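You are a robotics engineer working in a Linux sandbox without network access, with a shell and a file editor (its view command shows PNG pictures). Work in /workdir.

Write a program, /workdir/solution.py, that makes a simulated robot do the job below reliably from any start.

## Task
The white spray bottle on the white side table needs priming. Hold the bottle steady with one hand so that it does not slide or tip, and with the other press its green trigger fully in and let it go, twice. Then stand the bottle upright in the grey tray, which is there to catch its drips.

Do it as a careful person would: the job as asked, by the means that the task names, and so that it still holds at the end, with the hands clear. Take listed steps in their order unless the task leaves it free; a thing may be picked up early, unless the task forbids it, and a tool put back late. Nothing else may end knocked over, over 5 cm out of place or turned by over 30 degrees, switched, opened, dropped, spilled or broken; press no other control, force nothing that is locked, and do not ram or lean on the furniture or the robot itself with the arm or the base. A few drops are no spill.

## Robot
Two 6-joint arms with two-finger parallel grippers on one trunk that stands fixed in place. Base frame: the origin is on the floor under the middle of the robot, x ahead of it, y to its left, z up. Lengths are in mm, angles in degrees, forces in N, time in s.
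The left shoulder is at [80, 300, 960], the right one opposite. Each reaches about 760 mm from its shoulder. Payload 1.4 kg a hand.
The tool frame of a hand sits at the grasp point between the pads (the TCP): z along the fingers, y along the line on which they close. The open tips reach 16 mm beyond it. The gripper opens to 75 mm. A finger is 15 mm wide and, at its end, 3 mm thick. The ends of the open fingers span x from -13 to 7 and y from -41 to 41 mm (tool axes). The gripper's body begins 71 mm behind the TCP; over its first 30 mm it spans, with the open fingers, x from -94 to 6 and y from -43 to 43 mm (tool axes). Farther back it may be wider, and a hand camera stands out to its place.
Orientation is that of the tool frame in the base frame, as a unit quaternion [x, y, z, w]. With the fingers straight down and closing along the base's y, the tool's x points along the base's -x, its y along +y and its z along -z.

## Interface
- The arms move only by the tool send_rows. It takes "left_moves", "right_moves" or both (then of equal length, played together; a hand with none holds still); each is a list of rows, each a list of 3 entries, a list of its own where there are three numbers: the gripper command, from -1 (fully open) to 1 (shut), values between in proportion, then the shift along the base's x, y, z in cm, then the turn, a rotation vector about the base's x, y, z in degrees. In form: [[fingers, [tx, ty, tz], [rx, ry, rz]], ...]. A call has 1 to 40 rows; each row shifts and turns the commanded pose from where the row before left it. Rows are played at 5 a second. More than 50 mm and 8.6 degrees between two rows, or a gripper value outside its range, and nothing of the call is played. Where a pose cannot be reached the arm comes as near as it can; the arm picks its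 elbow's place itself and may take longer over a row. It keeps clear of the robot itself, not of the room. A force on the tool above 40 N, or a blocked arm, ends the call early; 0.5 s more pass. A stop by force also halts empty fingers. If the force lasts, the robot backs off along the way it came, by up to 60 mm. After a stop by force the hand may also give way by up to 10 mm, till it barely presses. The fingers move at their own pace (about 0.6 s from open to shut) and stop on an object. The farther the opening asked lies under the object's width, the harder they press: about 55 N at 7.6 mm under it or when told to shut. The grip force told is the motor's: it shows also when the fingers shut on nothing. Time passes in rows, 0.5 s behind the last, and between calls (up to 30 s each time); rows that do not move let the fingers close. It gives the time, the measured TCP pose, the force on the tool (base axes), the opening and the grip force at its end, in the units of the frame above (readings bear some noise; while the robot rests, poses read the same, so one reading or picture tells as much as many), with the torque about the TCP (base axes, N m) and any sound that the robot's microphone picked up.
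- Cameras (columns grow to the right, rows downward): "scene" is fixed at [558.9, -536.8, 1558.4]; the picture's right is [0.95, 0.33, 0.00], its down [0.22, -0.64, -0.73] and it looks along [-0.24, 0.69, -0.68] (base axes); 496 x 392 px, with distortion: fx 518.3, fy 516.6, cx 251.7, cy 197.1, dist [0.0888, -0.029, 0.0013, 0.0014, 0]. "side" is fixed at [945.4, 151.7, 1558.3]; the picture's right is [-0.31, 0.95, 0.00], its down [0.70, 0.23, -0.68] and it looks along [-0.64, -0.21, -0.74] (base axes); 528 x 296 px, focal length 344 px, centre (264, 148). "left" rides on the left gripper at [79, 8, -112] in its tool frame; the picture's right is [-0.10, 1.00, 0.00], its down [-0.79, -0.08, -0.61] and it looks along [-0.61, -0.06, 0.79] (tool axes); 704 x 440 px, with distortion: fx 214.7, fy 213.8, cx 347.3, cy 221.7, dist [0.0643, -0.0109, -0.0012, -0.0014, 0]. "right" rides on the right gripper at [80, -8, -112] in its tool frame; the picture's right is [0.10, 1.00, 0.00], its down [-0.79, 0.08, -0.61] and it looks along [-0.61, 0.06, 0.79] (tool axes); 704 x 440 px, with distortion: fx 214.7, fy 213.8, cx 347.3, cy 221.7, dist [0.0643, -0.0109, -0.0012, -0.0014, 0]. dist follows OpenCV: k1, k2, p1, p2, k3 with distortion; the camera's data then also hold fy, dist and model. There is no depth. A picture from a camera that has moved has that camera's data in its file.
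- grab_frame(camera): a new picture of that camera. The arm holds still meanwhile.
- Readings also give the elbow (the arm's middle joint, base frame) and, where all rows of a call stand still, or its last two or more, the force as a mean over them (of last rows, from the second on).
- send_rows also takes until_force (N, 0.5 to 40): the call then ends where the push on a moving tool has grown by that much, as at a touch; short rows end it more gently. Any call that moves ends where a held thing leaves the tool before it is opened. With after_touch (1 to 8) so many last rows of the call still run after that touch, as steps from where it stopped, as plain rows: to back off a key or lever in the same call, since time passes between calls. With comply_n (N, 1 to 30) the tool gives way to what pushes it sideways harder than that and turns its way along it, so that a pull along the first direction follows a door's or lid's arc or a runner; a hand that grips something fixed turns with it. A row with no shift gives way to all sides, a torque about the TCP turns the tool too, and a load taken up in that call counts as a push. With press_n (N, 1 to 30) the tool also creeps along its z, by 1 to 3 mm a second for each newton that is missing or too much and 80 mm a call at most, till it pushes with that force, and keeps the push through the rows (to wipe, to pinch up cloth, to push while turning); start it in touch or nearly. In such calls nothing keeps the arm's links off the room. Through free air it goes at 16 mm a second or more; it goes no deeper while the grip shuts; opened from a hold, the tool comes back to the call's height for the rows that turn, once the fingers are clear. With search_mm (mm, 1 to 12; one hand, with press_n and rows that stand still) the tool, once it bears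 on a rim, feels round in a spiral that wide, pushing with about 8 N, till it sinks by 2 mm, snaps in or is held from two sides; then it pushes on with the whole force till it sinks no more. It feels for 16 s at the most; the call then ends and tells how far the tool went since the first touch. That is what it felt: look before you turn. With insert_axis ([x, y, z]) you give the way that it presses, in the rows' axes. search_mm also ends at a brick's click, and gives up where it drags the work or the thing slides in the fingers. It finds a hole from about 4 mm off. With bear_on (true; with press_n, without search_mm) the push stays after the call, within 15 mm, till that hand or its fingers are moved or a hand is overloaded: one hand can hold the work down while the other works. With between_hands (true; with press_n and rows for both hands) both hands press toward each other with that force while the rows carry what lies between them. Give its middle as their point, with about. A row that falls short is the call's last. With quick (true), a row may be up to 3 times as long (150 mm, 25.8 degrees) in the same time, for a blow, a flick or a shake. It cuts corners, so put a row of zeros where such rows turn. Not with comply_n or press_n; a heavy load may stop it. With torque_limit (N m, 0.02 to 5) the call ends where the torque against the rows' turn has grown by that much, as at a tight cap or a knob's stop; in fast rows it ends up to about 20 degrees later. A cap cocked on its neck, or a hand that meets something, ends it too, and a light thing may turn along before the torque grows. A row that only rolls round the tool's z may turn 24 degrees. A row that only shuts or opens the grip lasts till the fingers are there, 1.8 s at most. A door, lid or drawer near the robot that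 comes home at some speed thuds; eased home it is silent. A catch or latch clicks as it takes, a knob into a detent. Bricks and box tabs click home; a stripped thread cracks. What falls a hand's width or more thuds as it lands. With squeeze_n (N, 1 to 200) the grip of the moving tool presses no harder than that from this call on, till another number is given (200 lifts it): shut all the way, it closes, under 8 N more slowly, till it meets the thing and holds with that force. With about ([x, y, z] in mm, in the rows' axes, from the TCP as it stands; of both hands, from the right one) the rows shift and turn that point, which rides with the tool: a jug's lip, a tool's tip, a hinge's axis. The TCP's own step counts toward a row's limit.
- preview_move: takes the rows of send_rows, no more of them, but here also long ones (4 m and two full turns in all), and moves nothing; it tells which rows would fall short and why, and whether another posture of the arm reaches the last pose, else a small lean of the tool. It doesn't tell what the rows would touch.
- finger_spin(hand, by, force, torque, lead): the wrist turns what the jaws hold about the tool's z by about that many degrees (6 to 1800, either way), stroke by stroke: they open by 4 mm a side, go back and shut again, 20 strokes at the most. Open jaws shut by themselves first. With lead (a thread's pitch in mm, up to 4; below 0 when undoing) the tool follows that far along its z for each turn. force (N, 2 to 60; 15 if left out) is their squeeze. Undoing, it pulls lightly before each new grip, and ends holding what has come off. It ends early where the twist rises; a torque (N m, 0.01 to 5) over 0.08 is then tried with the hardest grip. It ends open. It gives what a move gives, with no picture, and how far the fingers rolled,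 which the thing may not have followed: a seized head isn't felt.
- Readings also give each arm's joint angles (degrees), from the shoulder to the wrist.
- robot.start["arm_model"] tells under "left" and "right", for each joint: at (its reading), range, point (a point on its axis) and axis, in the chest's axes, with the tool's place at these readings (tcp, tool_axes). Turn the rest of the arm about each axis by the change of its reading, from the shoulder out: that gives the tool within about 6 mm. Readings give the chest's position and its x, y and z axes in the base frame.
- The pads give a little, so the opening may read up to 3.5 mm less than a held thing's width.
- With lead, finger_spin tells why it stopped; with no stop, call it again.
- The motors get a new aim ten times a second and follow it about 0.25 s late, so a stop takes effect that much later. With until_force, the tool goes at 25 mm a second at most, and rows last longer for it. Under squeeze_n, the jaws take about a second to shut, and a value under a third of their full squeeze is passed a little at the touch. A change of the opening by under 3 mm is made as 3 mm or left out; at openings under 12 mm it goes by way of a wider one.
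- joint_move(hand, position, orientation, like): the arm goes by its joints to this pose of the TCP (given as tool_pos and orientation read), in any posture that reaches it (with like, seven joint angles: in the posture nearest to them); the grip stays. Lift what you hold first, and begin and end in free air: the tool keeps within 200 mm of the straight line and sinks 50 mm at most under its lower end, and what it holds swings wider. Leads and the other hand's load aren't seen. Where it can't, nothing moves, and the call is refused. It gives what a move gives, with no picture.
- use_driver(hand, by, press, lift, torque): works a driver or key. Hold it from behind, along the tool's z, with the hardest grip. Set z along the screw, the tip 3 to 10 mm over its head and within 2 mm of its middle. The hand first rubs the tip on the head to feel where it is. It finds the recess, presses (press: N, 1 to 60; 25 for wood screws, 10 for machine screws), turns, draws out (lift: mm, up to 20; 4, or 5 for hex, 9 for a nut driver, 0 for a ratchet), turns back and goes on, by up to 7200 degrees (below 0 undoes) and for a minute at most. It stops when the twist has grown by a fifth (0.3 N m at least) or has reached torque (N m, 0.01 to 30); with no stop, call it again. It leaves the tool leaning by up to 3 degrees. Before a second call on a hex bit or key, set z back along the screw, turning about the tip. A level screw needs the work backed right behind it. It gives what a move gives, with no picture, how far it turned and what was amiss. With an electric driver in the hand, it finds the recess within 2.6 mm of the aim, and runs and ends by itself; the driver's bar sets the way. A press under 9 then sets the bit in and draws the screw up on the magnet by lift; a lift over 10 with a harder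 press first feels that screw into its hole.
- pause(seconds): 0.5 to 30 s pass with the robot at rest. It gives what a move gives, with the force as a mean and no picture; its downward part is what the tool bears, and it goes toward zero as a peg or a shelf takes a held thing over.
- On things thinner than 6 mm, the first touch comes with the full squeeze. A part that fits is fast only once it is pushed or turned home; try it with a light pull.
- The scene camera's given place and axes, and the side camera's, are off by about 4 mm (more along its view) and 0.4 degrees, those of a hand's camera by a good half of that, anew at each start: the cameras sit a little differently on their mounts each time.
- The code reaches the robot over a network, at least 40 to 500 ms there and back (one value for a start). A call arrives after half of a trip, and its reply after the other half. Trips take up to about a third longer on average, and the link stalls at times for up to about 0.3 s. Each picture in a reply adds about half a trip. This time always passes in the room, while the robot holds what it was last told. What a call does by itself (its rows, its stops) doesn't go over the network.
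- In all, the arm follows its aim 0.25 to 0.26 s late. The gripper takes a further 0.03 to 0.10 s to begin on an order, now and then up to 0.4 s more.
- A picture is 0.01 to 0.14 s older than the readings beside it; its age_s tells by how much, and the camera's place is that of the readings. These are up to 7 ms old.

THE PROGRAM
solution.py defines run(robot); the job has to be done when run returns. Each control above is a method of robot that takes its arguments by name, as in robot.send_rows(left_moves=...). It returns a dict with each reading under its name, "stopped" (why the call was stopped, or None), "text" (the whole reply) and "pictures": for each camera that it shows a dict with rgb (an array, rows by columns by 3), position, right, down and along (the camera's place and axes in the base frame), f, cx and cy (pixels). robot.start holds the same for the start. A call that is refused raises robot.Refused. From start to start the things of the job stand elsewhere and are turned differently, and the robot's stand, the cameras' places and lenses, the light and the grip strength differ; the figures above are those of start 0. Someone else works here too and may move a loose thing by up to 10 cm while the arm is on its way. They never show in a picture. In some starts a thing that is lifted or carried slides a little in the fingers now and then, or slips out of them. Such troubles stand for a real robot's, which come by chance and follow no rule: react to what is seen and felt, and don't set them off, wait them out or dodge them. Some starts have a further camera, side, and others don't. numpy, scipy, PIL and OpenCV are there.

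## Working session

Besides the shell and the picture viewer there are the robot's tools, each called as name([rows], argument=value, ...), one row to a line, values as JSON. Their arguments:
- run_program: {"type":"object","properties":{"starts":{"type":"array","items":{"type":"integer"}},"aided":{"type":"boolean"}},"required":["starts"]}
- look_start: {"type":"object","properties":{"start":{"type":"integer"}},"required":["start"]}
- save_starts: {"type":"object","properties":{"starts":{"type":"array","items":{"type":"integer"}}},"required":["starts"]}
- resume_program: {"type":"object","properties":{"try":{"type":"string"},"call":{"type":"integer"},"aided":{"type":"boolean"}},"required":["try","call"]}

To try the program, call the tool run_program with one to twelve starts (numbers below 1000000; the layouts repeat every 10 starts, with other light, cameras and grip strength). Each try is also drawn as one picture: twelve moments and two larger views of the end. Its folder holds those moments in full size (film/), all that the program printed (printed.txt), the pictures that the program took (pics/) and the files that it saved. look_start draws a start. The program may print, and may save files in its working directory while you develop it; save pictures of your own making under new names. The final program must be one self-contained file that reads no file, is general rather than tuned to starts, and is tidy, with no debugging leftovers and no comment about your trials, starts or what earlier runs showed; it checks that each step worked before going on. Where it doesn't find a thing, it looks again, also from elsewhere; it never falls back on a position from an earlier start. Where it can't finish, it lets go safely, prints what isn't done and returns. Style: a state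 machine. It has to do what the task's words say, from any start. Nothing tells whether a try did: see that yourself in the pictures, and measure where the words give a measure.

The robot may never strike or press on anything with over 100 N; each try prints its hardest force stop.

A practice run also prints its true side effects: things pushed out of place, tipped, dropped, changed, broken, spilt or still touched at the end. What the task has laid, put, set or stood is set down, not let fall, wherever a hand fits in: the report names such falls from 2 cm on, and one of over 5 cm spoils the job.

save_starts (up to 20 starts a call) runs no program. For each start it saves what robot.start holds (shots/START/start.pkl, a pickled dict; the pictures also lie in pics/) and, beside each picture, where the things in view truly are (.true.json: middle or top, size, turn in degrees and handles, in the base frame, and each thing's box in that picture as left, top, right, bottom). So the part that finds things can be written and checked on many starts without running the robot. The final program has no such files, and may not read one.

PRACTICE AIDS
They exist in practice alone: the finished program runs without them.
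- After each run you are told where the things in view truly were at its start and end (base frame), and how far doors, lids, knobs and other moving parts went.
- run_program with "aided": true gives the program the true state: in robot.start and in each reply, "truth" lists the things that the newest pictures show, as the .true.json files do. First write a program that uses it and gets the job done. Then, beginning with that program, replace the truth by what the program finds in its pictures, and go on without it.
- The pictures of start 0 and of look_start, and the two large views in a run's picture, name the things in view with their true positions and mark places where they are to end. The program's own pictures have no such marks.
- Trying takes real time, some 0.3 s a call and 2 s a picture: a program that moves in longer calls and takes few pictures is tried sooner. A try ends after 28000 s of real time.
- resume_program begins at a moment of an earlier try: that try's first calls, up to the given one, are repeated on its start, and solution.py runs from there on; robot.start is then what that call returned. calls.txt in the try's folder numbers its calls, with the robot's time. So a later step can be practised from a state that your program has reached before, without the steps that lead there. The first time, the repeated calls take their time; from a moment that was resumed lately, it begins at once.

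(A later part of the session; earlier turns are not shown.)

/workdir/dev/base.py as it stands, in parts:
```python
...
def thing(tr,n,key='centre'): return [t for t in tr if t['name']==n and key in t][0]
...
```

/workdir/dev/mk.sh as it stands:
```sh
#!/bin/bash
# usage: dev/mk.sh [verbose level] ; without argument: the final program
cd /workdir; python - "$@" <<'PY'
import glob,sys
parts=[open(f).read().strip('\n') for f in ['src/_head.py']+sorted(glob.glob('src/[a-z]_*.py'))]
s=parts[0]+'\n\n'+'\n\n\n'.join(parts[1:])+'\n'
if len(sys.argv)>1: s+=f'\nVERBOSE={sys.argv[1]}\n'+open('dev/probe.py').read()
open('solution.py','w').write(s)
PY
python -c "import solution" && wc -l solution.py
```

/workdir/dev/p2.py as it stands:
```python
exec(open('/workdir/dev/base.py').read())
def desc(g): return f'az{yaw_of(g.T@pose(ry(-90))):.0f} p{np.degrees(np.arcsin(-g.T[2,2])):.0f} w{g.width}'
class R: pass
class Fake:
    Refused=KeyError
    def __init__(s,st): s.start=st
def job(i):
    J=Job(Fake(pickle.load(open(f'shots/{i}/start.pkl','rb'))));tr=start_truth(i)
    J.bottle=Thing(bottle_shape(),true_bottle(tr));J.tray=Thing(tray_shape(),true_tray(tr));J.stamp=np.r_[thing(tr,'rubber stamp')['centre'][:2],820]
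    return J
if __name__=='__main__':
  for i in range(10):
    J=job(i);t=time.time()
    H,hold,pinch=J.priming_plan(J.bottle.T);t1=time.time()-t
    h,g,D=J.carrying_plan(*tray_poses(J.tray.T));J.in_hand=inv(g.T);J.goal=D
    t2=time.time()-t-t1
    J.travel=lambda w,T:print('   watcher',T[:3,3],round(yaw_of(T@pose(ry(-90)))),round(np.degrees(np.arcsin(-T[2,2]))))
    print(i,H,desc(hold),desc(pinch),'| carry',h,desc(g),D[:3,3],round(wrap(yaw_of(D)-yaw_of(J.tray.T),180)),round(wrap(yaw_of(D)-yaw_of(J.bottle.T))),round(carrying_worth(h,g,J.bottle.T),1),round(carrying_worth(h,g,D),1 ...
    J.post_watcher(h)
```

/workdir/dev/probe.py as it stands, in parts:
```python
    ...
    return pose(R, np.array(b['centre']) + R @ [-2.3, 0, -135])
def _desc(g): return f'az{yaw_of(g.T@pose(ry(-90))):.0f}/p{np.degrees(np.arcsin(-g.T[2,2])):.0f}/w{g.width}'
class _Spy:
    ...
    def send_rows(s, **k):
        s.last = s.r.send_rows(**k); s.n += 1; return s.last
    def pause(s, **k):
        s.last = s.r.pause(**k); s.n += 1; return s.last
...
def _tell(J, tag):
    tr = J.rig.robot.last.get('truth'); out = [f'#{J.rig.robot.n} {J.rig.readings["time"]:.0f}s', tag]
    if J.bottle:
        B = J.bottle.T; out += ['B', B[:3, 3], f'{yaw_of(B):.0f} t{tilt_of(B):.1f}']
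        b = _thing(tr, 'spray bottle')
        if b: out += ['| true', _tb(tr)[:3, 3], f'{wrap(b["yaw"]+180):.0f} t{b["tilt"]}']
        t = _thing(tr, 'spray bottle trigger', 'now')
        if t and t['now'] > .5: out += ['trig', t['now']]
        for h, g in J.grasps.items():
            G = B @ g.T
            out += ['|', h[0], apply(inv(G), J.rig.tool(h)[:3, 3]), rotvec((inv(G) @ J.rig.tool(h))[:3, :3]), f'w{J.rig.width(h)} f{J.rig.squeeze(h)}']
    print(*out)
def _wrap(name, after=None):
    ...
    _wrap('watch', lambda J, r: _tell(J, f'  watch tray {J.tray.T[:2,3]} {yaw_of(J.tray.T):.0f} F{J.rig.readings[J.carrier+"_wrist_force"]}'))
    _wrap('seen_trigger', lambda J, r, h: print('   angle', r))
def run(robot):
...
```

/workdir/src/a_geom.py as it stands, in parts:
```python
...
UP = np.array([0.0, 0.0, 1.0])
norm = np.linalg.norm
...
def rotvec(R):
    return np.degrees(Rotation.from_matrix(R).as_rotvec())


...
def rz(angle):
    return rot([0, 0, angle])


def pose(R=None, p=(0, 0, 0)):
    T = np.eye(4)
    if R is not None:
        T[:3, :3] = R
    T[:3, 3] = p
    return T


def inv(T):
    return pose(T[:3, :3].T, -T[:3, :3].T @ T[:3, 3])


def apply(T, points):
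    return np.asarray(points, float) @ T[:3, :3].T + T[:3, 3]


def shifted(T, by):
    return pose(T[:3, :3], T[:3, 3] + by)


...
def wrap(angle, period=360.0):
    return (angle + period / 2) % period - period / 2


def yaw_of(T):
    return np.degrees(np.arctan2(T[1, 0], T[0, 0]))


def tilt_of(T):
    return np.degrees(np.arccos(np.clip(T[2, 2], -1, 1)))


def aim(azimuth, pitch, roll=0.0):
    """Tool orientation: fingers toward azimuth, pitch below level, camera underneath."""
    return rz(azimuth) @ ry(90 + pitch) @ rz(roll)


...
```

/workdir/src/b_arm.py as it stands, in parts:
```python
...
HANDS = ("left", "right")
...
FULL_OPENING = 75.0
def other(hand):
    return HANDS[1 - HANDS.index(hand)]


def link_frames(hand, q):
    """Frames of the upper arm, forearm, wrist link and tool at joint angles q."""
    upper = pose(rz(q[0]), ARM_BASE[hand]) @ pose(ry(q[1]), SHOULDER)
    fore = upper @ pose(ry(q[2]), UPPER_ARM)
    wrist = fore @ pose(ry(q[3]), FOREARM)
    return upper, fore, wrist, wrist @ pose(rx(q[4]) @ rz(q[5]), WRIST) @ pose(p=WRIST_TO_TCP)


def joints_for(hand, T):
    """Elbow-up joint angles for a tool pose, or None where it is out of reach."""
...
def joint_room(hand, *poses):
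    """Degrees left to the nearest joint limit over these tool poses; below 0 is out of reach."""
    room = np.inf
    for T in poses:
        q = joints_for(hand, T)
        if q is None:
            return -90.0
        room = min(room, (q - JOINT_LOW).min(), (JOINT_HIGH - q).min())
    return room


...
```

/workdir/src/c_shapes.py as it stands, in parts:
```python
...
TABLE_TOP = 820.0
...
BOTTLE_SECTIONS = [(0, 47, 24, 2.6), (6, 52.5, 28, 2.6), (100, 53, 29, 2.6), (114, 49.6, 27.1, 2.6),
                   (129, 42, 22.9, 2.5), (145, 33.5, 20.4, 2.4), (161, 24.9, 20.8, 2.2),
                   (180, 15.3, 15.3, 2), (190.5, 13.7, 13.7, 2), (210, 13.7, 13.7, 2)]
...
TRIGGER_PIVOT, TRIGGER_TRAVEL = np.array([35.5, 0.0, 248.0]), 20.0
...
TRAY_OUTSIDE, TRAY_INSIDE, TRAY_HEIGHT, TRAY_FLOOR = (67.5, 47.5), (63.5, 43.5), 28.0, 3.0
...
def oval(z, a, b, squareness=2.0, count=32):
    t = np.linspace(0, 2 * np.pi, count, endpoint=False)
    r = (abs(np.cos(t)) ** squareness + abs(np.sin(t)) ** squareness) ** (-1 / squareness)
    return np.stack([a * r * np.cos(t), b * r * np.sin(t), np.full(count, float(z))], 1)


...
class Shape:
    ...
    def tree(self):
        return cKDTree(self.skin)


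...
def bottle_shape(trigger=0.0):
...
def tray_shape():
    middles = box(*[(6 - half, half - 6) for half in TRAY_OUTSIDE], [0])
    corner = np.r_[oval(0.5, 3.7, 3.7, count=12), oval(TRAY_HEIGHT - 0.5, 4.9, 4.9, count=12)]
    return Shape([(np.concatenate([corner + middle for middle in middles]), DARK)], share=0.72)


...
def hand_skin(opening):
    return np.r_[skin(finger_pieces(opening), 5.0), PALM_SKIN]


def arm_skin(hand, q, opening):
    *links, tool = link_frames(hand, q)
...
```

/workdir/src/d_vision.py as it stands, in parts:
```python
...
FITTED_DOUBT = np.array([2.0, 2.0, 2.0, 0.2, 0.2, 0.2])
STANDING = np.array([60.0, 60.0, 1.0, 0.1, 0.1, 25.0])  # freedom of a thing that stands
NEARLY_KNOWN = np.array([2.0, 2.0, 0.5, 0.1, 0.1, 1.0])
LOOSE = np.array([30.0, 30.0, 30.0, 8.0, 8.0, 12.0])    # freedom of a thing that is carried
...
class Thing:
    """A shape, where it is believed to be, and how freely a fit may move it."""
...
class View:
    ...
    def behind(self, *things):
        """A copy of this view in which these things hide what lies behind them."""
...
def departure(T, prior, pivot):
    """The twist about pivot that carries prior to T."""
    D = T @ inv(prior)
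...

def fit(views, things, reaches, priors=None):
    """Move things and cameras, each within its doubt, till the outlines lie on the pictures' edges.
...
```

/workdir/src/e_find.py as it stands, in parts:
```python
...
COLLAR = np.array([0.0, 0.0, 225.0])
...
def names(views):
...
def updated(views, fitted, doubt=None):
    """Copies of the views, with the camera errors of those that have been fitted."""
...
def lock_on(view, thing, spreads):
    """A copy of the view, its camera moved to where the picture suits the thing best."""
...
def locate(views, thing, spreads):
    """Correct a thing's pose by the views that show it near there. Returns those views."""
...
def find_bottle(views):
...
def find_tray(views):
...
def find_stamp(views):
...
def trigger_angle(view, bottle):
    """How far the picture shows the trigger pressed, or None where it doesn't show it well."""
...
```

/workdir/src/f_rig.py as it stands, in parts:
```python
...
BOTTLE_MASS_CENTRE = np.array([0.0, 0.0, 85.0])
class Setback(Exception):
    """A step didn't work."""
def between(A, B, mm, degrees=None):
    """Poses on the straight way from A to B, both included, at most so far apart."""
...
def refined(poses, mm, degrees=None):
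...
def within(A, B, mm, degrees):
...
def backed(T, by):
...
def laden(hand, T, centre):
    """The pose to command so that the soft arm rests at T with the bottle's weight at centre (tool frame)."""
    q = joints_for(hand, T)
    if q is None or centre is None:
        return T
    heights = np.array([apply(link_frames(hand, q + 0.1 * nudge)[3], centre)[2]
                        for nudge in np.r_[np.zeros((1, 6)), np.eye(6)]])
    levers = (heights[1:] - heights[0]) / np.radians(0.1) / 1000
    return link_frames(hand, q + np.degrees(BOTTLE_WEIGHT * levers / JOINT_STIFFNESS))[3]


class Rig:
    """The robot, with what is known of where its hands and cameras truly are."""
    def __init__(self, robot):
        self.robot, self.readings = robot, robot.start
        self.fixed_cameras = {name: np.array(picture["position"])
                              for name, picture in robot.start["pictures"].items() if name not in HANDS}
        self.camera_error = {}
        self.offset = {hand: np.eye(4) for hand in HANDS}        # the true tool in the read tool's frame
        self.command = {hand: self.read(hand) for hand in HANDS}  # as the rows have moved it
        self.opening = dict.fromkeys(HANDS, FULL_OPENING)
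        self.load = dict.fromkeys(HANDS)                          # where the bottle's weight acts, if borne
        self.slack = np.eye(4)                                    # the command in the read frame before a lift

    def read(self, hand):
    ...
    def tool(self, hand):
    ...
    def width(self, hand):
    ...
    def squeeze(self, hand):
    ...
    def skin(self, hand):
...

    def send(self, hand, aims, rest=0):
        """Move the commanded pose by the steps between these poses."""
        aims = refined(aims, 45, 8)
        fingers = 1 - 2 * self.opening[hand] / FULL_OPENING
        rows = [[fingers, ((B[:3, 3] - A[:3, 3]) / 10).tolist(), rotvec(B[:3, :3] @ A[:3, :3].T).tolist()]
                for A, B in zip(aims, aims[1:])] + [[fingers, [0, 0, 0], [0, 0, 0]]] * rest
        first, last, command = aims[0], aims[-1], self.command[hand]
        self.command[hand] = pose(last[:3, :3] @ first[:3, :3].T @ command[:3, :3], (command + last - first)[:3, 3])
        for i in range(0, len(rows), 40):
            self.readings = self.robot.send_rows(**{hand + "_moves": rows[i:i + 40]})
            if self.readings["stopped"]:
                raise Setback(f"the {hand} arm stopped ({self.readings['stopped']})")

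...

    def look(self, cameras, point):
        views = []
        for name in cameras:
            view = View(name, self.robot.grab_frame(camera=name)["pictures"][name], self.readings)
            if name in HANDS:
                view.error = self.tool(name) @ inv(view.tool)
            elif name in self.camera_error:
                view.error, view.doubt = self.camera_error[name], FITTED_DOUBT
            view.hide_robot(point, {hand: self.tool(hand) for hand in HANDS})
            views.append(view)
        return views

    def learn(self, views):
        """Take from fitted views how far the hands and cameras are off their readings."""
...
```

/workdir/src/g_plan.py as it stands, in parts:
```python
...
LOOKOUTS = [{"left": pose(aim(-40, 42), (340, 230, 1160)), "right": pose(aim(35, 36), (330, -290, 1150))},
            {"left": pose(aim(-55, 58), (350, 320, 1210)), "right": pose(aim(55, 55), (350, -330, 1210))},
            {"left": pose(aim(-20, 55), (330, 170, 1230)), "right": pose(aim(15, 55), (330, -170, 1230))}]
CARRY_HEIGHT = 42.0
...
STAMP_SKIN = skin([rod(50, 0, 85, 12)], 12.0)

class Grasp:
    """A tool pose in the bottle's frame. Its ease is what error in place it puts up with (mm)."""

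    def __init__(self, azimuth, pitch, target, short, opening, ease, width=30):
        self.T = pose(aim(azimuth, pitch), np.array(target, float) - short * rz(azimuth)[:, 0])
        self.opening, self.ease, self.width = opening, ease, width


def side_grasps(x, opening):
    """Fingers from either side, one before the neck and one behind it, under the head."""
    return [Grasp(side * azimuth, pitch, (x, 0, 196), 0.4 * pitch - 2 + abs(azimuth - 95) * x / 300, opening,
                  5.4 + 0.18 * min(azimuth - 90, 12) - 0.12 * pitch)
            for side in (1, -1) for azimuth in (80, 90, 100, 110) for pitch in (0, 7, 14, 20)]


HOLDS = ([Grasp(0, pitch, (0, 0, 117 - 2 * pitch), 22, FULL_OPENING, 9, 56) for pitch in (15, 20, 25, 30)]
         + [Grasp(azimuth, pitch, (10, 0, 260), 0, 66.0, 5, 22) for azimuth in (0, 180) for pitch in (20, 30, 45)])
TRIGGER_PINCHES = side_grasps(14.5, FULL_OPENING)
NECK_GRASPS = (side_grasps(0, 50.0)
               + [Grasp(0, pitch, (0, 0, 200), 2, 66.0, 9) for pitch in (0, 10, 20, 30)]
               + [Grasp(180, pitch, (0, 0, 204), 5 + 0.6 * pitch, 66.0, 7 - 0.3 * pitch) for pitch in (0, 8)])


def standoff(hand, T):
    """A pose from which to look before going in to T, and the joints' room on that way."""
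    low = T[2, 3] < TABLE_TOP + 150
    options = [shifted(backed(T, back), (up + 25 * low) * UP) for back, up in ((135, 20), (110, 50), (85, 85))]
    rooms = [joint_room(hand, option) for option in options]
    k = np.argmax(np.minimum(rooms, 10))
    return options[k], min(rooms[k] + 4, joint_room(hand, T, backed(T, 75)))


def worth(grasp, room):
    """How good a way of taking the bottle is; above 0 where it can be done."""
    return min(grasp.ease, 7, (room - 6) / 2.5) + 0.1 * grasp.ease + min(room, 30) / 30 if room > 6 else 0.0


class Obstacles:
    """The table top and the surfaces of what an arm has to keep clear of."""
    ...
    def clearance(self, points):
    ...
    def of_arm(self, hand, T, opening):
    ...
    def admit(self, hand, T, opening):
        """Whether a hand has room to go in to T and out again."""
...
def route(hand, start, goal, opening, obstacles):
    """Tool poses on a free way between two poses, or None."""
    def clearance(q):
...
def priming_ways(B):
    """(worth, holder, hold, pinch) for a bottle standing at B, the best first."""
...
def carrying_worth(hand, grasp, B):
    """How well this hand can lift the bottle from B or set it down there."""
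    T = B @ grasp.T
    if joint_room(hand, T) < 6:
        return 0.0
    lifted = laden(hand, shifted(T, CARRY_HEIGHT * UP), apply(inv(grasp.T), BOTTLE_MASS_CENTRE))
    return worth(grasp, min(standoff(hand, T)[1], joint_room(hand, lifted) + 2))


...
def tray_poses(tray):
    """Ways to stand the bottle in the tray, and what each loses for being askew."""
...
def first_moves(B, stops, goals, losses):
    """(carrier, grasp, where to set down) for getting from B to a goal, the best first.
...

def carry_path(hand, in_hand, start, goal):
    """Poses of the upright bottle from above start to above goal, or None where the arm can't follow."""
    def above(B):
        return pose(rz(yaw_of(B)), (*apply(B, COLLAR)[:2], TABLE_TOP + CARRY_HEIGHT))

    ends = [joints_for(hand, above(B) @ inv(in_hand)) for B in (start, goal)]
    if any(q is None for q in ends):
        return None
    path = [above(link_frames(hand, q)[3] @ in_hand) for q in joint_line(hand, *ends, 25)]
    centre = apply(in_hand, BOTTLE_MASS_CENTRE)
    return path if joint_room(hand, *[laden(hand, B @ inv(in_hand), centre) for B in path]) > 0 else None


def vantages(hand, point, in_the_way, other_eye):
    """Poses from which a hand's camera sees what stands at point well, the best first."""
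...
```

```bash
cd /workdir && python - <<'EOF'
p='src/g_plan.py';s=open(p).read()
a=s.index('class Grasp');b=s.index('def standoff')
s=s[:a]+'''class Grasp:
    """A tool pose in the bottle's frame, with the fingers' opening and the width that they close on."""

    def __init__(self, azimuth, pitch, target, short, opening, width=30, best_ease=9.0):
        self.T = pose(aim(azimuth, pitch), np.array(target, float) - short * rz(azimuth)[:, 0])
        self.opening, self.width, self.best_ease = opening, width, best_ease

    @functools.cached_property
    def ease(self):
        """By how much the open hand may be off on its way in without touching the bottle."""
        points = np.concatenate([apply(backed(self.T, by), hand_skin(self.opening)) for by in (0, 2, 12, 24)])
        return min(bottle_shape().tree.query(points, distance_upper_bound=10)[0].min() - 0.5, self.best_ease)


SIDES = (1, -1)
# On the body from behind, or on the head from either end.
HOLDS = ([Grasp(0, pitch, (0, 0, 117 - 2 * pitch), 22, 75, 56) for pitch in (15, 20, 25, 30)]
         + [Grasp(azimuth, pitch, (10, 0, 260), 0, 66, 23, 5.0) for azimuth in (0, 180) for pitch in (20, 30, 45)])
# From the side, one finger before the trigger and the other behind the collar.
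TRIGGER_PINCHES = [Grasp(side * azimuth, pitch, (14.5, 0, 196), short + 0.4 * pitch, 75) for side in SIDES
                   for azimuth, short in ((80, 4), (90, 0), (100, -2), (110, -1)) for pitch in (0, 7, 14, 20)]
# On the neck, clear of the trigger: from the side, from behind or from the front.
NECK_GRASPS = ([Grasp(side * azimuth, pitch, (0, 0, 190), 6, opening, best_ease=6.5) for side in SIDES
                for azimuth, opening in ((70, 52), (80, 52), (90, 50), (100, 46)) for pitch in (0, 10, 20)]
               + [Grasp(0, pitch, (0, 0, 202), 2, 66) for pitch in (0, 10, 20, 30)]
               + [Grasp(180, pitch, (0, 0, 204), 4 + 0.4 * pitch, 66, best_ease=7.0) for pitch in (0, 8)])


'''+s[b:]
s=s.replace('''    return min(grasp.ease, 7, (room - 6) / 2.5) + 0.1 * grasp.ease + min(room, 30) / 30 if room > 6 else 0.0
''','''    if room <= 6 or grasp.ease < 2.5:
        return 0.0
    return min(grasp.ease, 7, (room - 6) / 2.5) + 0.1 * grasp.ease + min(room, 30) / 30
''')
s=s.replace('''    if joint_room(hand, T) < 6:
''','''    if not worth(grasp, joint_room(hand, T)):
''')
open(p,'w').write(s)

p='src/f_rig.py';s=open(p).read()
s=s.replace('''    if q is None or centre is None:
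''','''    if q is None:
''')
s=s.replace('''        self.offset = {hand: np.eye(4) for hand in HANDS}        # the true tool in the read tool's frame
        self.command = {hand: self.read(hand) for hand in HANDS}  # as the rows have moved it
        self.opening = dict.fromkeys(HANDS, FULL_OPENING)
        self.load = dict.fromkeys(HANDS)                          # where the bottle's weight acts, if borne
        self.slack = np.eye(4)                                    # the command in the read frame before a lift
''','''        self.offset = {hand: np.eye(4) for hand in HANDS}  # the true tool in the read tool's frame
        self.opening = dict.fromkeys(HANDS, FULL_OPENING)
        self.command = {}  # of a hand that bears the bottle
''')
a=s.index('    def send(');b=s.index('    def look(')
s=s[:a]+'''    def take(self, hand, readings):
        self.readings = readings
        if readings["stopped"]:
            raise Setback(f"the {hand} arm stopped ({readings['stopped']})")

    def send(self, hand, poses, rest=0):
        """Move an unladen hand by the steps between these poses."""
        poses = refined(poses, 45, 8)
        fingers = 1 - 2 * self.opening[hand] / FULL_OPENING
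        rows = [[fingers, ((B[:3, 3] - A[:3, 3]) / 10).tolist(), rotvec(B[:3, :3] @ A[:3, :3].T).tolist()]
                for A, B in zip(poses, poses[1:])] + [[fingers, [0, 0, 0], [0, 0, 0]]] * rest
        for i in range(0, len(rows), 40):
            self.take(hand, self.robot.send_rows(**{hand + "_moves": rows[i:i + 40]}))

    def follow(self, hand, path):
        """Lead an unladen hand from where it is along true poses."""
        self.send(hand, [self.read(hand)] + [T @ inv(self.offset[hand]) for T in path[1:]])

    def line(self, hand, T, mm):
        self.follow(hand, between(self.tool(hand), T, mm))

    def settle(self, hand, T, mm):
        """Go straight to T, and make up for what the soft arm falls short by."""
        for _ in range(4):
            if not within(self.tool(hand), T, 2.0, 2.0):
                self.line(hand, T, mm)

    def grip(self, hand, opening):
        self.opening[hand] = opening
        self.send(hand, [self.read(hand)], rest=5)

    # Under the bottle's weight the arm hangs so far below its command that rows count it as
    # blocked. So a laden hand goes by short joint moves, each checked against the expected sag.

    def hop(self, hand, command, expected):
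        self.command[hand] = command
        self.take(hand, self.robot.joint_move(hand=hand, position=command[:3, 3].tolist(),
                                              orientation=Rotation.from_matrix(command[:3, :3]).as_quat().tolist(),
                                              like=self.readings[hand + "_joint angles"]))
        if not within(self.read(hand), expected, 50, 12):
            raise Setback(f"the {hand} arm is held back")

    def bear(self, hand, centre):
        """Take up the bottle's weight, which acts at centre; with None, hand it over to what it stands on."""
        T = self.read(hand)
        for command in between(self.command.get(hand, T), T if centre is None else laden(hand, T, centre), 18)[1:]:
            self.hop(hand, command, T)
        if centre is None:
            del self.command[hand]

    def convey(self, hand, path, centre):
        """Lead a laden hand from where it is along true poses."""
        trim = inv(laden(hand, self.read(hand), centre)) @ self.command[hand]
        for T in path[1:]:
            T = T @ inv(self.offset[hand])
            self.hop(hand, laden(hand, T, centre) @ trim, T)

'''+s[b:]
open(p,'w').write(s)
EOF
cat > src/h_job.py <<'EOF'
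# ---------------------------------------------------------------- the job

State = enum.Enum("State", "RAISE SURVEY PLAN HOLD REACH_TRIGGER PRESS LET_GO PICK LIFT CARRY AIM LOWER "
                           "WITHDRAW RECOVER GIVE_UP END")
PRESSES = 2
PRESSED_WIDTHS = (38.0, 55.0)  # of fingers that squeeze the trigger home against the collar
NECK_WIDTHS = (20.0, 37.0)
MOST_SETBACKS, MOST_PICKS = 10, 8
BOTTLE_BASE = oval(*BOTTLE_SECTIONS[1])


def in_tray(B, tray):
    """Whether the bottle's base lies within the tray's walls."""
    return (abs(apply(inv(tray) @ B, BOTTLE_BASE)[:, :2]) < np.array(TRAY_INSIDE) + 5).all()


class Job:
    """The state machine: each state is a method that returns the next state or raises a Setback."""

    def __init__(self, robot):
        self.rig = Rig(robot)
        self.bottle = self.tray = self.stamp = None
        self.presses = self.picks = self.setbacks = 0
        self.placed = False
        self.grasps = {}      # of the hands that are at the bottle, in the order they came
        self.plan = None      # what the next states carry out
        self.carrier = None   # the hand that has taken the bottle up
        self.in_hand = None   # the bottle's pose in that hand
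        self.origin = None    # where it stood before
        self.goal = None      # where it is to be set down

    def run(self):
        steps = {State.RAISE: self.raise_hands, State.SURVEY: self.survey, State.PLAN: self.make_plan,
                 State.HOLD: self.hold, State.REACH_TRIGGER: self.reach_trigger, State.PRESS: self.press,
                 State.LET_GO: self.let_go, State.PICK: self.pick, State.LIFT: self.lift,
                 State.CARRY: self.carry, State.AIM: self.take_aim, State.LOWER: self.lower,
                 State.WITHDRAW: self.withdraw, State.RECOVER: self.recover, State.GIVE_UP: self.give_up}
        state = State.RAISE
        while state is not State.END:
            try:
                state = steps[state]()
            except (Setback, self.rig.robot.Refused) as setback:
                print(f"{state.name}: {setback}")
                self.setbacks += 1
                state = State.RECOVER if self.setbacks < MOST_SETBACKS else State.GIVE_UP
        undone = [f"the trigger was pressed {self.presses} of {PRESSES} times"] * (self.presses < PRESSES) \
            + ["the bottle isn't seen standing in the tray"] * (not self.placed)
        print("Not done: " + "; ".join(undone) if undone else "Done: the bottle is primed and stands in the tray.")

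    # ---- looking

    def find_things(self, views):
        """Find the standing bottle, the tray and the stamp in these views."""
        found = find_bottle(views)
        if not found:
            return False
        self.bottle, kept = found
        self.rig.learn(kept)
        views = [view.behind(self.bottle) for view in updated(views, kept)]
        self.stamp = find_stamp(views)
        found = find_tray(views)
        if found:
            self.tray = found[0]
        return bool(found)

    def sight(self, hand, *cameras):
        """Find the standing bottle anew in relation to a hand."""
        views = self.rig.look([hand, *cameras], apply(self.bottle.T, COLLAR))
        bottle = Thing(bottle_shape(), self.bottle.T, STANDING if cameras else NEARLY_KNOWN)
        kept = locate(views, bottle, [0, 40])
        if hand not in names(kept):
            raise Setback(f"the {hand} hand doesn't see the bottle where it stood")
        self.rig.learn(kept)
        self.bottle = bottle

    def seen_trigger(self, hand):
        view, = self.rig.look([hand], apply(self.bottle.T, COLLAR))
        return trigger_angle(lock_on(view, self.bottle, [0, 20])[1], self.bottle)

    def watch(self):
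        """Find the carried bottle and the tray in the same pictures. Returns whether both are seen."""
        rig, hand = self.rig, self.carrier
        bottle, tray = Thing(bottle_shape(), self.carried(), LOOSE), Thing(tray_shape(), self.tray.T)
        views = rig.look([*rig.fixed_cameras, other(hand), hand], bottle.T[:3, 3])
        distant = [view.behind(bottle) for view in views if view.name != hand]
        tray_views = locate(distant, tray, [0, 32])
        if len(tray_views) < 2:
            tray, tray_views = find_tray(distant) or (tray, tray_views)
        bottle_views = locate(updated(views, tray_views, FITTED_DOUBT), bottle, [0, 30])
        if not set(names(bottle_views)) - {hand}:
            return False
        views = [view for view in views if view.name in names(tray_views + bottle_views)]
        things = [bottle] + [tray] * bool(tray_views)
        fitted = updated(views, tray_views + bottle_views)
        fit(fitted, things, (3, 2.5, 2.5), [thing.T for thing in things] + [view.error for view in views])
        rig.learn(fitted)
        self.bottle, self.tray, self.in_hand = bottle, tray, inv(rig.tool(hand)) @ bottle.T
        return bool(tray_views)

    # ---- choosing ways

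    def surroundings(self, *skins):
        if self.tray:
            skins += (apply(self.tray.T, self.tray.shape.skin),)
        if self.stamp is not None:
            skins += (STAMP_SKIN + self.stamp,)
        return Obstacles(*skins)

    def free_stops(self, start):
        """Poses in which the bottle can stand on the table, at start or on the way to the tray."""
        here, there = start[:3, 3], self.tray.T[:3, 3]
        stops = [pose(rz(yaw_of(start) + turn), (*(here + share * (there - here))[:2], TABLE_TOP))
                 for share in (0, 0.3, 0.6) for turn in range(0, 360, 15)]
        things = self.surroundings().tree
        return [B for B in stops if things.query(apply(B, BOTTLE_BASE))[0].min() > 15 and norm(B[:3, 3] - there) > 70]

    def free_carry(self, hand, in_hand, start, goal, around):
        """The bottle's poses on a free way from above start to above goal, or None."""
        path = carry_path(hand, in_hand, start, goal)
        if path and around.clearance(np.concatenate([apply(B, BOTTLE_BASE) for B in path])) > 10 \
                and around.admit(hand, goal @ inv(in_hand), 60) \
                and all(around.of_arm(hand, B @ inv(in_hand), 30) > 15 for B in path[::2]):
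            return path
        return None

    def priming_plan(self):
        B, around = self.bottle.T, self.surroundings()
        for _, holder, hold, pinch in priming_ways(B)[:150]:
            if around.admit(holder, B @ hold.T, hold.opening):
                arm = arm_skin(holder, joints_for(holder, B @ hold.T), hold.width)
                if self.surroundings(arm).admit(other(holder), B @ pinch.T, pinch.opening):
                    return holder, hold, pinch
        return None

    def carrying_plan(self, goals, losses):
        B, around = self.bottle.T, self.surroundings()
        for hand, grasp, goal in first_moves(B, self.free_stops(B), goals, losses):
            if around.admit(hand, B @ grasp.T, grasp.opening) and self.free_carry(hand, inv(grasp.T), B, goal, around):
                return hand, grasp, goal
        raise Setback("no way to carry the bottle is within reach")

    def way_to(self, goal):
        around = self.surroundings(self.rig.skin(other(self.carrier)))
        return self.free_carry(self.carrier, self.in_hand, self.carried(), goal, around)

    # ---- moving

    def travel(self, hand, T):
        """Take an empty hand to T through free air."""
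        rig = self.rig
        if not within(rig.tool(hand), T, 40, 12):
            skins = [apply(self.bottle.T, self.bottle.shape.skin)] if self.bottle else []
            path = route(hand, rig.tool(hand), T, rig.opening[hand], self.surroundings(rig.skin(other(hand)), *skins))
            if path is None:
                raise Setback(f"the {hand} hand has no free way")
            rig.follow(hand, path)

    def approach(self, hand, grasp):
        """Bring an open hand in to a grasp, looking again at each stage."""
        rig, planned = self.rig, self.bottle.T
        rig.opening[hand] = grasp.opening
        self.travel(hand, standoff(hand, planned @ grasp.T)[0])
        self.sight(hand, *rig.fixed_cameras)
        if not within(self.bottle.T, planned, 20, 8):
            raise Setback("the bottle isn't where it stood")
        self.grasps[hand] = grasp
        for back, mm in ((75, 15), (40, 8), (0, 6)):
            rig.settle(hand, backed(self.bottle.T @ grasp.T, back), mm)
            expected = inv(self.bottle.T) @ rig.tool(hand)
            self.sight(hand)
            if not within(inv(self.bottle.T) @ rig.tool(hand), expected, 18, 9):
                raise Setback("the bottle has shifted before the hand")
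        rig.settle(hand, self.bottle.T @ grasp.T, 5)

    def post_watcher(self, hand):
        """Bring the free hand's camera to where it sees the goal, out of the carrying arm's way."""
        rig, watcher = self.rig, other(hand)
        path = carry_path(hand, self.in_hand, self.bottle.T, self.goal) or [self.bottle.T]
        poses = path[::3] + [self.goal]
        tools = [B @ inv(self.in_hand) for B in poses]
        postures = [joints_for(hand, T) for T in tools + [standoff(hand, tools[-1])[0]]]
        arms = [arm_skin(hand, q, 60) for q in postures if q is not None]
        swept = self.surroundings(*arms, *[apply(B, self.bottle.shape.skin[::7]) for B in poses])
        options = vantages(watcher, self.goal[:3, 3], cKDTree(np.concatenate(arms[-2:])), rig.fixed_cameras["scene"])
        for T in options + [lookout[watcher] for lookout in LOOKOUTS]:
            if swept.of_arm(watcher, T, FULL_OPENING) > 55:
                return self.travel(watcher, T)
        raise Setback("the free hand has no place out of the way")

    def carried(self):
        return self.rig.tool(self.carrier) @ self.in_hand

    def convey(self, path):
        """Lead the carried bottle from where it is along these poses."""
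        tools = [B @ inv(self.in_hand) for B in [self.carried()] + path]
        self.rig.convey(self.carrier, tools, apply(self.in_hand, BOTTLE_MASS_CENTRE))

    def bring(self, B, mm, tries=3):
        """Bring the carried bottle straight to B, making up for what the soft arm falls short by."""
        for _ in range(tries):
            if not within(self.carried(), B, 2.5, 1.5):
                self.convey(between(self.carried(), B, mm)[1:])

    def holds_neck(self, hand):
        return NECK_WIDTHS[0] < self.rig.width(hand) < NECK_WIDTHS[1] and self.rig.squeeze(hand) > 15

    def check_hold(self):
        holder, hold, _ = self.plan
        if abs(self.rig.width(holder) - hold.width) > 7 or self.rig.squeeze(holder) < 15:
            raise Setback("the bottle isn't held")

    # ---- the states

    def raise_hands(self):
        for hand in HANDS:
            self.rig.line(hand, pose(aim(0, 42), (380, self.rig.tool(hand)[1, 3], 1160)), 30)
        return State.SURVEY

    def survey(self):
        for lookout in LOOKOUTS:
            for hand in HANDS:
                self.rig.opening[hand] = FULL_OPENING
                self.travel(hand, lookout[hand])
            if self.find_things(self.rig.look([*self.rig.fixed_cameras, *HANDS], np.array([560, 0, TABLE_TOP]))):
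                return State.PLAN
        raise Setback("the standing bottle or the tray isn't found")

    def make_plan(self):
        self.placed = in_tray(self.bottle.T, self.tray.T)
        if self.presses < PRESSES:
            self.plan = self.priming_plan()
            if self.plan:
                return State.HOLD
            goals = [B for B in self.free_stops(self.bottle.T) if not within(B, self.bottle.T, 20, 10)]
            losses = np.array([10 - max([way[0] for way in priming_ways(B)], default=0) for B in goals])
        elif self.placed:
            return State.END
        else:
            goals, losses = tray_poses(self.tray.T)
        if not goals or self.picks >= MOST_PICKS:
            return State.GIVE_UP
        self.plan = self.carrying_plan(goals, losses)
        return State.PICK

    def hold(self):
        holder, hold, _ = self.plan
        self.approach(holder, hold)
        self.rig.grip(holder, 0)
        self.check_hold()
        return State.REACH_TRIGGER

    def reach_trigger(self):
        holder, _, pinch = self.plan
        self.approach(other(holder), pinch)
        return State.PRESS

    def press(self):
        hand = other(self.plan[0])
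        self.check_hold()
        self.rig.grip(hand, 0)
        angle = self.seen_trigger(hand)
        felt = PRESSED_WIDTHS[0] < self.rig.width(hand) < PRESSED_WIDTHS[1]
        if not (felt if angle is None else angle >= TRIGGER_TRAVEL - (6 if felt else 0)):
            raise Setback("the trigger didn't go fully in")
        self.presses += 1
        return State.LET_GO

    def let_go(self):
        hand = other(self.plan[0])
        self.rig.grip(hand, FULL_OPENING)
        for _ in range(2):
            self.rig.settle(hand, self.bottle.T @ self.plan[2].T, 5)
            self.sight(hand)
            if (self.seen_trigger(hand) or 0) <= 2:
                return State.PRESS if self.presses < PRESSES else State.WITHDRAW
        raise Setback("the trigger didn't come back")

    def pick(self):
        rig = self.rig
        hand, grasp, self.goal = self.plan
        self.picks += 1
        self.approach(hand, grasp)
        rig.grip(hand, 0)
        if not self.holds_neck(hand):
            raise Setback("the fingers didn't close on the neck")
        self.origin, self.in_hand = self.bottle.T, inv(rig.tool(hand)) @ self.bottle.T
        self.post_watcher(hand)
        self.carrier = hand
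        return State.LIFT

    def lift(self):
        above = upright(self.carried(), CARRY_HEIGHT)
        self.rig.bear(self.carrier, apply(self.in_hand, BOTTLE_MASS_CENTRE))
        self.bring(above, 15, tries=2)
        self.watch()
        self.bring(above, 15)
        return State.CARRY

    def carry(self):
        path = self.way_to(self.goal)
        if path is None:
            raise Setback("the way to set the bottle down isn't free")
        self.convey(refined([self.carried()] + path, 22, 7)[1:])
        self.bring(path[-1], 10)
        return State.AIM

    def take_aim(self):
        for _ in range(5):
            tray = self.tray.T
            if not self.watch() and in_tray(self.goal, tray):
                raise Setback("the carried bottle or the tray isn't seen")
            if in_tray(self.goal, tray):
                half_turns = round(wrap(yaw_of(tray) - yaw_of(self.tray.T)) / 180)
                self.goal = self.tray.T @ pose(rz(180 * half_turns)) @ inv(tray) @ self.goal
            above = upright(self.goal, CARRY_HEIGHT)
            if not within(self.carried(), above, 40, 20):
                return State.CARRY
            if within(self.carried(), above, 5, 3):
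                return State.LOWER
            self.bring(above, 10)
        raise Setback("the bottle doesn't come to rest over its place")

    def lower(self):
        self.bring(shifted(self.goal, 28 * UP), 7)
        self.bring(shifted(self.goal, 12 * UP), 7, tries=2)
        self.bring(shifted(self.goal, -3 * UP), 5, tries=1)
        self.rig.bear(self.carrier, None)
        self.watch()
        if self.carried()[2, 3] - self.goal[2, 3] > 9 or tilt_of(self.carried()) > 7:
            raise Setback("the bottle doesn't stand flat")
        self.carrier = None
        return State.WITHDRAW

    def withdraw(self):
        rig = self.rig
        for hand in reversed(list(self.grasps)):
            rig.grip(hand, self.grasps[hand].opening)
            T = rig.tool(hand)
            rig.line(hand, backed(T, 40), 8)
            rig.line(hand, backed(T, 75), 12)
            del self.grasps[hand]
            rig.line(hand, standoff(hand, T)[0], 20)
            self.travel(hand, LOOKOUTS[0][hand])
        return State.SURVEY

    def recover(self):
        """With the bottle in the hand, take it back to the table; else clear the hands and look again."""
        hand = self.carrier
        if hand and self.holds_neck(hand):
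            if hand not in self.rig.command:
                return State.LIFT
            stops = sorted(self.free_stops(self.origin), key=lambda B: norm(departure(B, self.origin, B[:3, 3])))
            self.goal = next(filter(self.way_to, stops), None)
            return State.GIVE_UP if self.goal is None else State.CARRY
        self.carrier = None
        self.rig.command.clear()
        return State.WITHDRAW

    def give_up(self):
        """Set down what is carried where it stood before, and take the hands away."""
        rig, hand = self.rig, self.carrier
        with contextlib.suppress(Setback, rig.robot.Refused):
            if hand and self.holds_neck(hand):
                rig.bear(hand, apply(self.in_hand, BOTTLE_MASS_CENTRE))
                for B in (upright(self.carried(), CARRY_HEIGHT), upright(self.origin, CARRY_HEIGHT), self.origin):
                    self.bring(B, 12)
                rig.bear(hand, None)
            self.withdraw()
        return State.END


def run(robot):
    Job(robot).run()
EOF
python - <<'EOF'
p='/workdir/src/g_plan.py';s=open(p).read()
s=s.replace('''    def above(B):
        return pose(rz(yaw_of(B)), (*apply(B, COLLAR)[:2], TABLE_TOP + CARRY_HEIGHT))

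    ends = [joints_for(hand, above(B) @ inv(in_hand)) for B in (start, goal)]
''','''    ends = [joints_for(hand, upright(B, CARRY_HEIGHT) @ inv(in_hand)) for B in (start, goal)]
''').replace('path = [above(link_frames(hand, q)[3] @ in_hand) for','path = [upright(link_frames(hand, q)[3] @ in_hand, CARRY_HEIGHT) for')
s=s.replace('''def carry_path(''','''def upright(B, height):
    """The bottle's pose, set upright about its collar and brought to this height above the table."""
    return pose(rz(yaw_of(B)), (*apply(B, COLLAR)[:2], TABLE_TOP + height))


def carry_path(''')
open(p,'w').write(s)
p='/workdir/dev/probe.py';s=open(p).read()
s=s.replace('''    def pause(s''','''    def joint_move(s, **k):
        s.last = s.r.joint_move(**k); s.n += 1; return s.last
    def pause(s''')
s=s.replace('''        B = J.bottle.T; out''','''        B = J.carried() if J.carrier else J.bottle.T; out''')
s=s.replace('''    _wrap('seen_trigger\'''','''    _wrap('bring', lambda J, r, B, *a: _tell(J, f'  bring {B[:3,3]}'))
    _wrap('seen_trigger\'''')
open(p,'w').write(s)
EOF
sed -i 's/priming_plan(J.bottle.T)/priming_plan()/; s/w{g.width}/w{g.width} e{g.ease:.1f}/' dev/p2.py; python dev/p2.py; dev/mk.sh 1
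```

```text
0 right az0 p20 w23 e5.0 az-90 p-0 w30 e5.7 | carry left az-100 p10 w30 e6.5 [575. 103. 823.] -16 85 8.2 8.2 1.2 1.7
   watcher [ 330. -290. 1150.] 35 36
1 right az0 p30 w56 e8.6 az-90 p14 w30 e3.9 | carry right az0 p20 w30 e9.0 [436. 220. 823.] -16 91 5.8 8.9 0.3 1.5
   watcher [ 284.8  260.5 1066.9] -15 38
2 right az0 p30 w56 e8.6 az-90 p7 w30 e5.3 | carry right az0 p-0 w30 e9.0 [692.  35. 823.] 0 23 8.8 8.9 0.2 0.9
   watcher [ 581.3  145.7 1066.9] -45 38
3 right az180 p30 w23 e5.0 az90 p-0 w30 e5.7 | carry left az70 p-0 w30 e6.5 [711. 109. 823.] -16 79 8.1 8.1 0.3 0.7
   watcher [ 330. -290. 1150.] 35 36
4 left az0 p30 w56 e8.6 az100 p20 w30 e5.5 | carry left az0 p20 w30 e9.0 [585.  37. 823.] 0 -46 8.9 8.9 0.2 1.6
   watcher [ 439.9 -214.3 1135. ] 60 38
5 right az180 p30 w23 e5.0 az90 p-0 w30 e5.7 | carry right az180 p8 w30 e7.0 [601. -83. 823.] 0 -11 8.7 8.7 0.2 1.1
   watcher [ 522.7   52.6 1066.9] -60 38
6 right az180 p30 w23 e5.0 az90 p-0 w30 e5.7 | carry left az90 p10 w30 e6.5 [671. 127. 823.] 0 51 8.2 8.2 0.1 1.0
   watcher [ 330. -290. 1150.] 35 36
7 right az0 p30 w56 e8.6 az-90 p14 w30 e3.9 | carry left az0 p30 w30 e9.0 [440.  47. 823.] 0 -11 8.9 8.9 0.2 1.3
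   watcher [ 330. -290. 1150.] 35 36
8 left az0 p30 w56 e8.6 az100 p20 w30 e5.5 | carry right az90 p10 w30 e6.5 [627. -29. 823.] 16 -85 6.9 8.1 0.1 1.4
   watcher [ 517.6  160.6 1098.7] -60 38
9 right az180 p30 w23 e5.0 az90 p-0 w30 e5.7 | carry right az180 p-0 w30 e7.0 [702. -47. 823.] 0 36 8.6 8.7 0.1 1.0
   watcher [ 496.8  158.2 1135. ] -45 38
1503 solution.py
```

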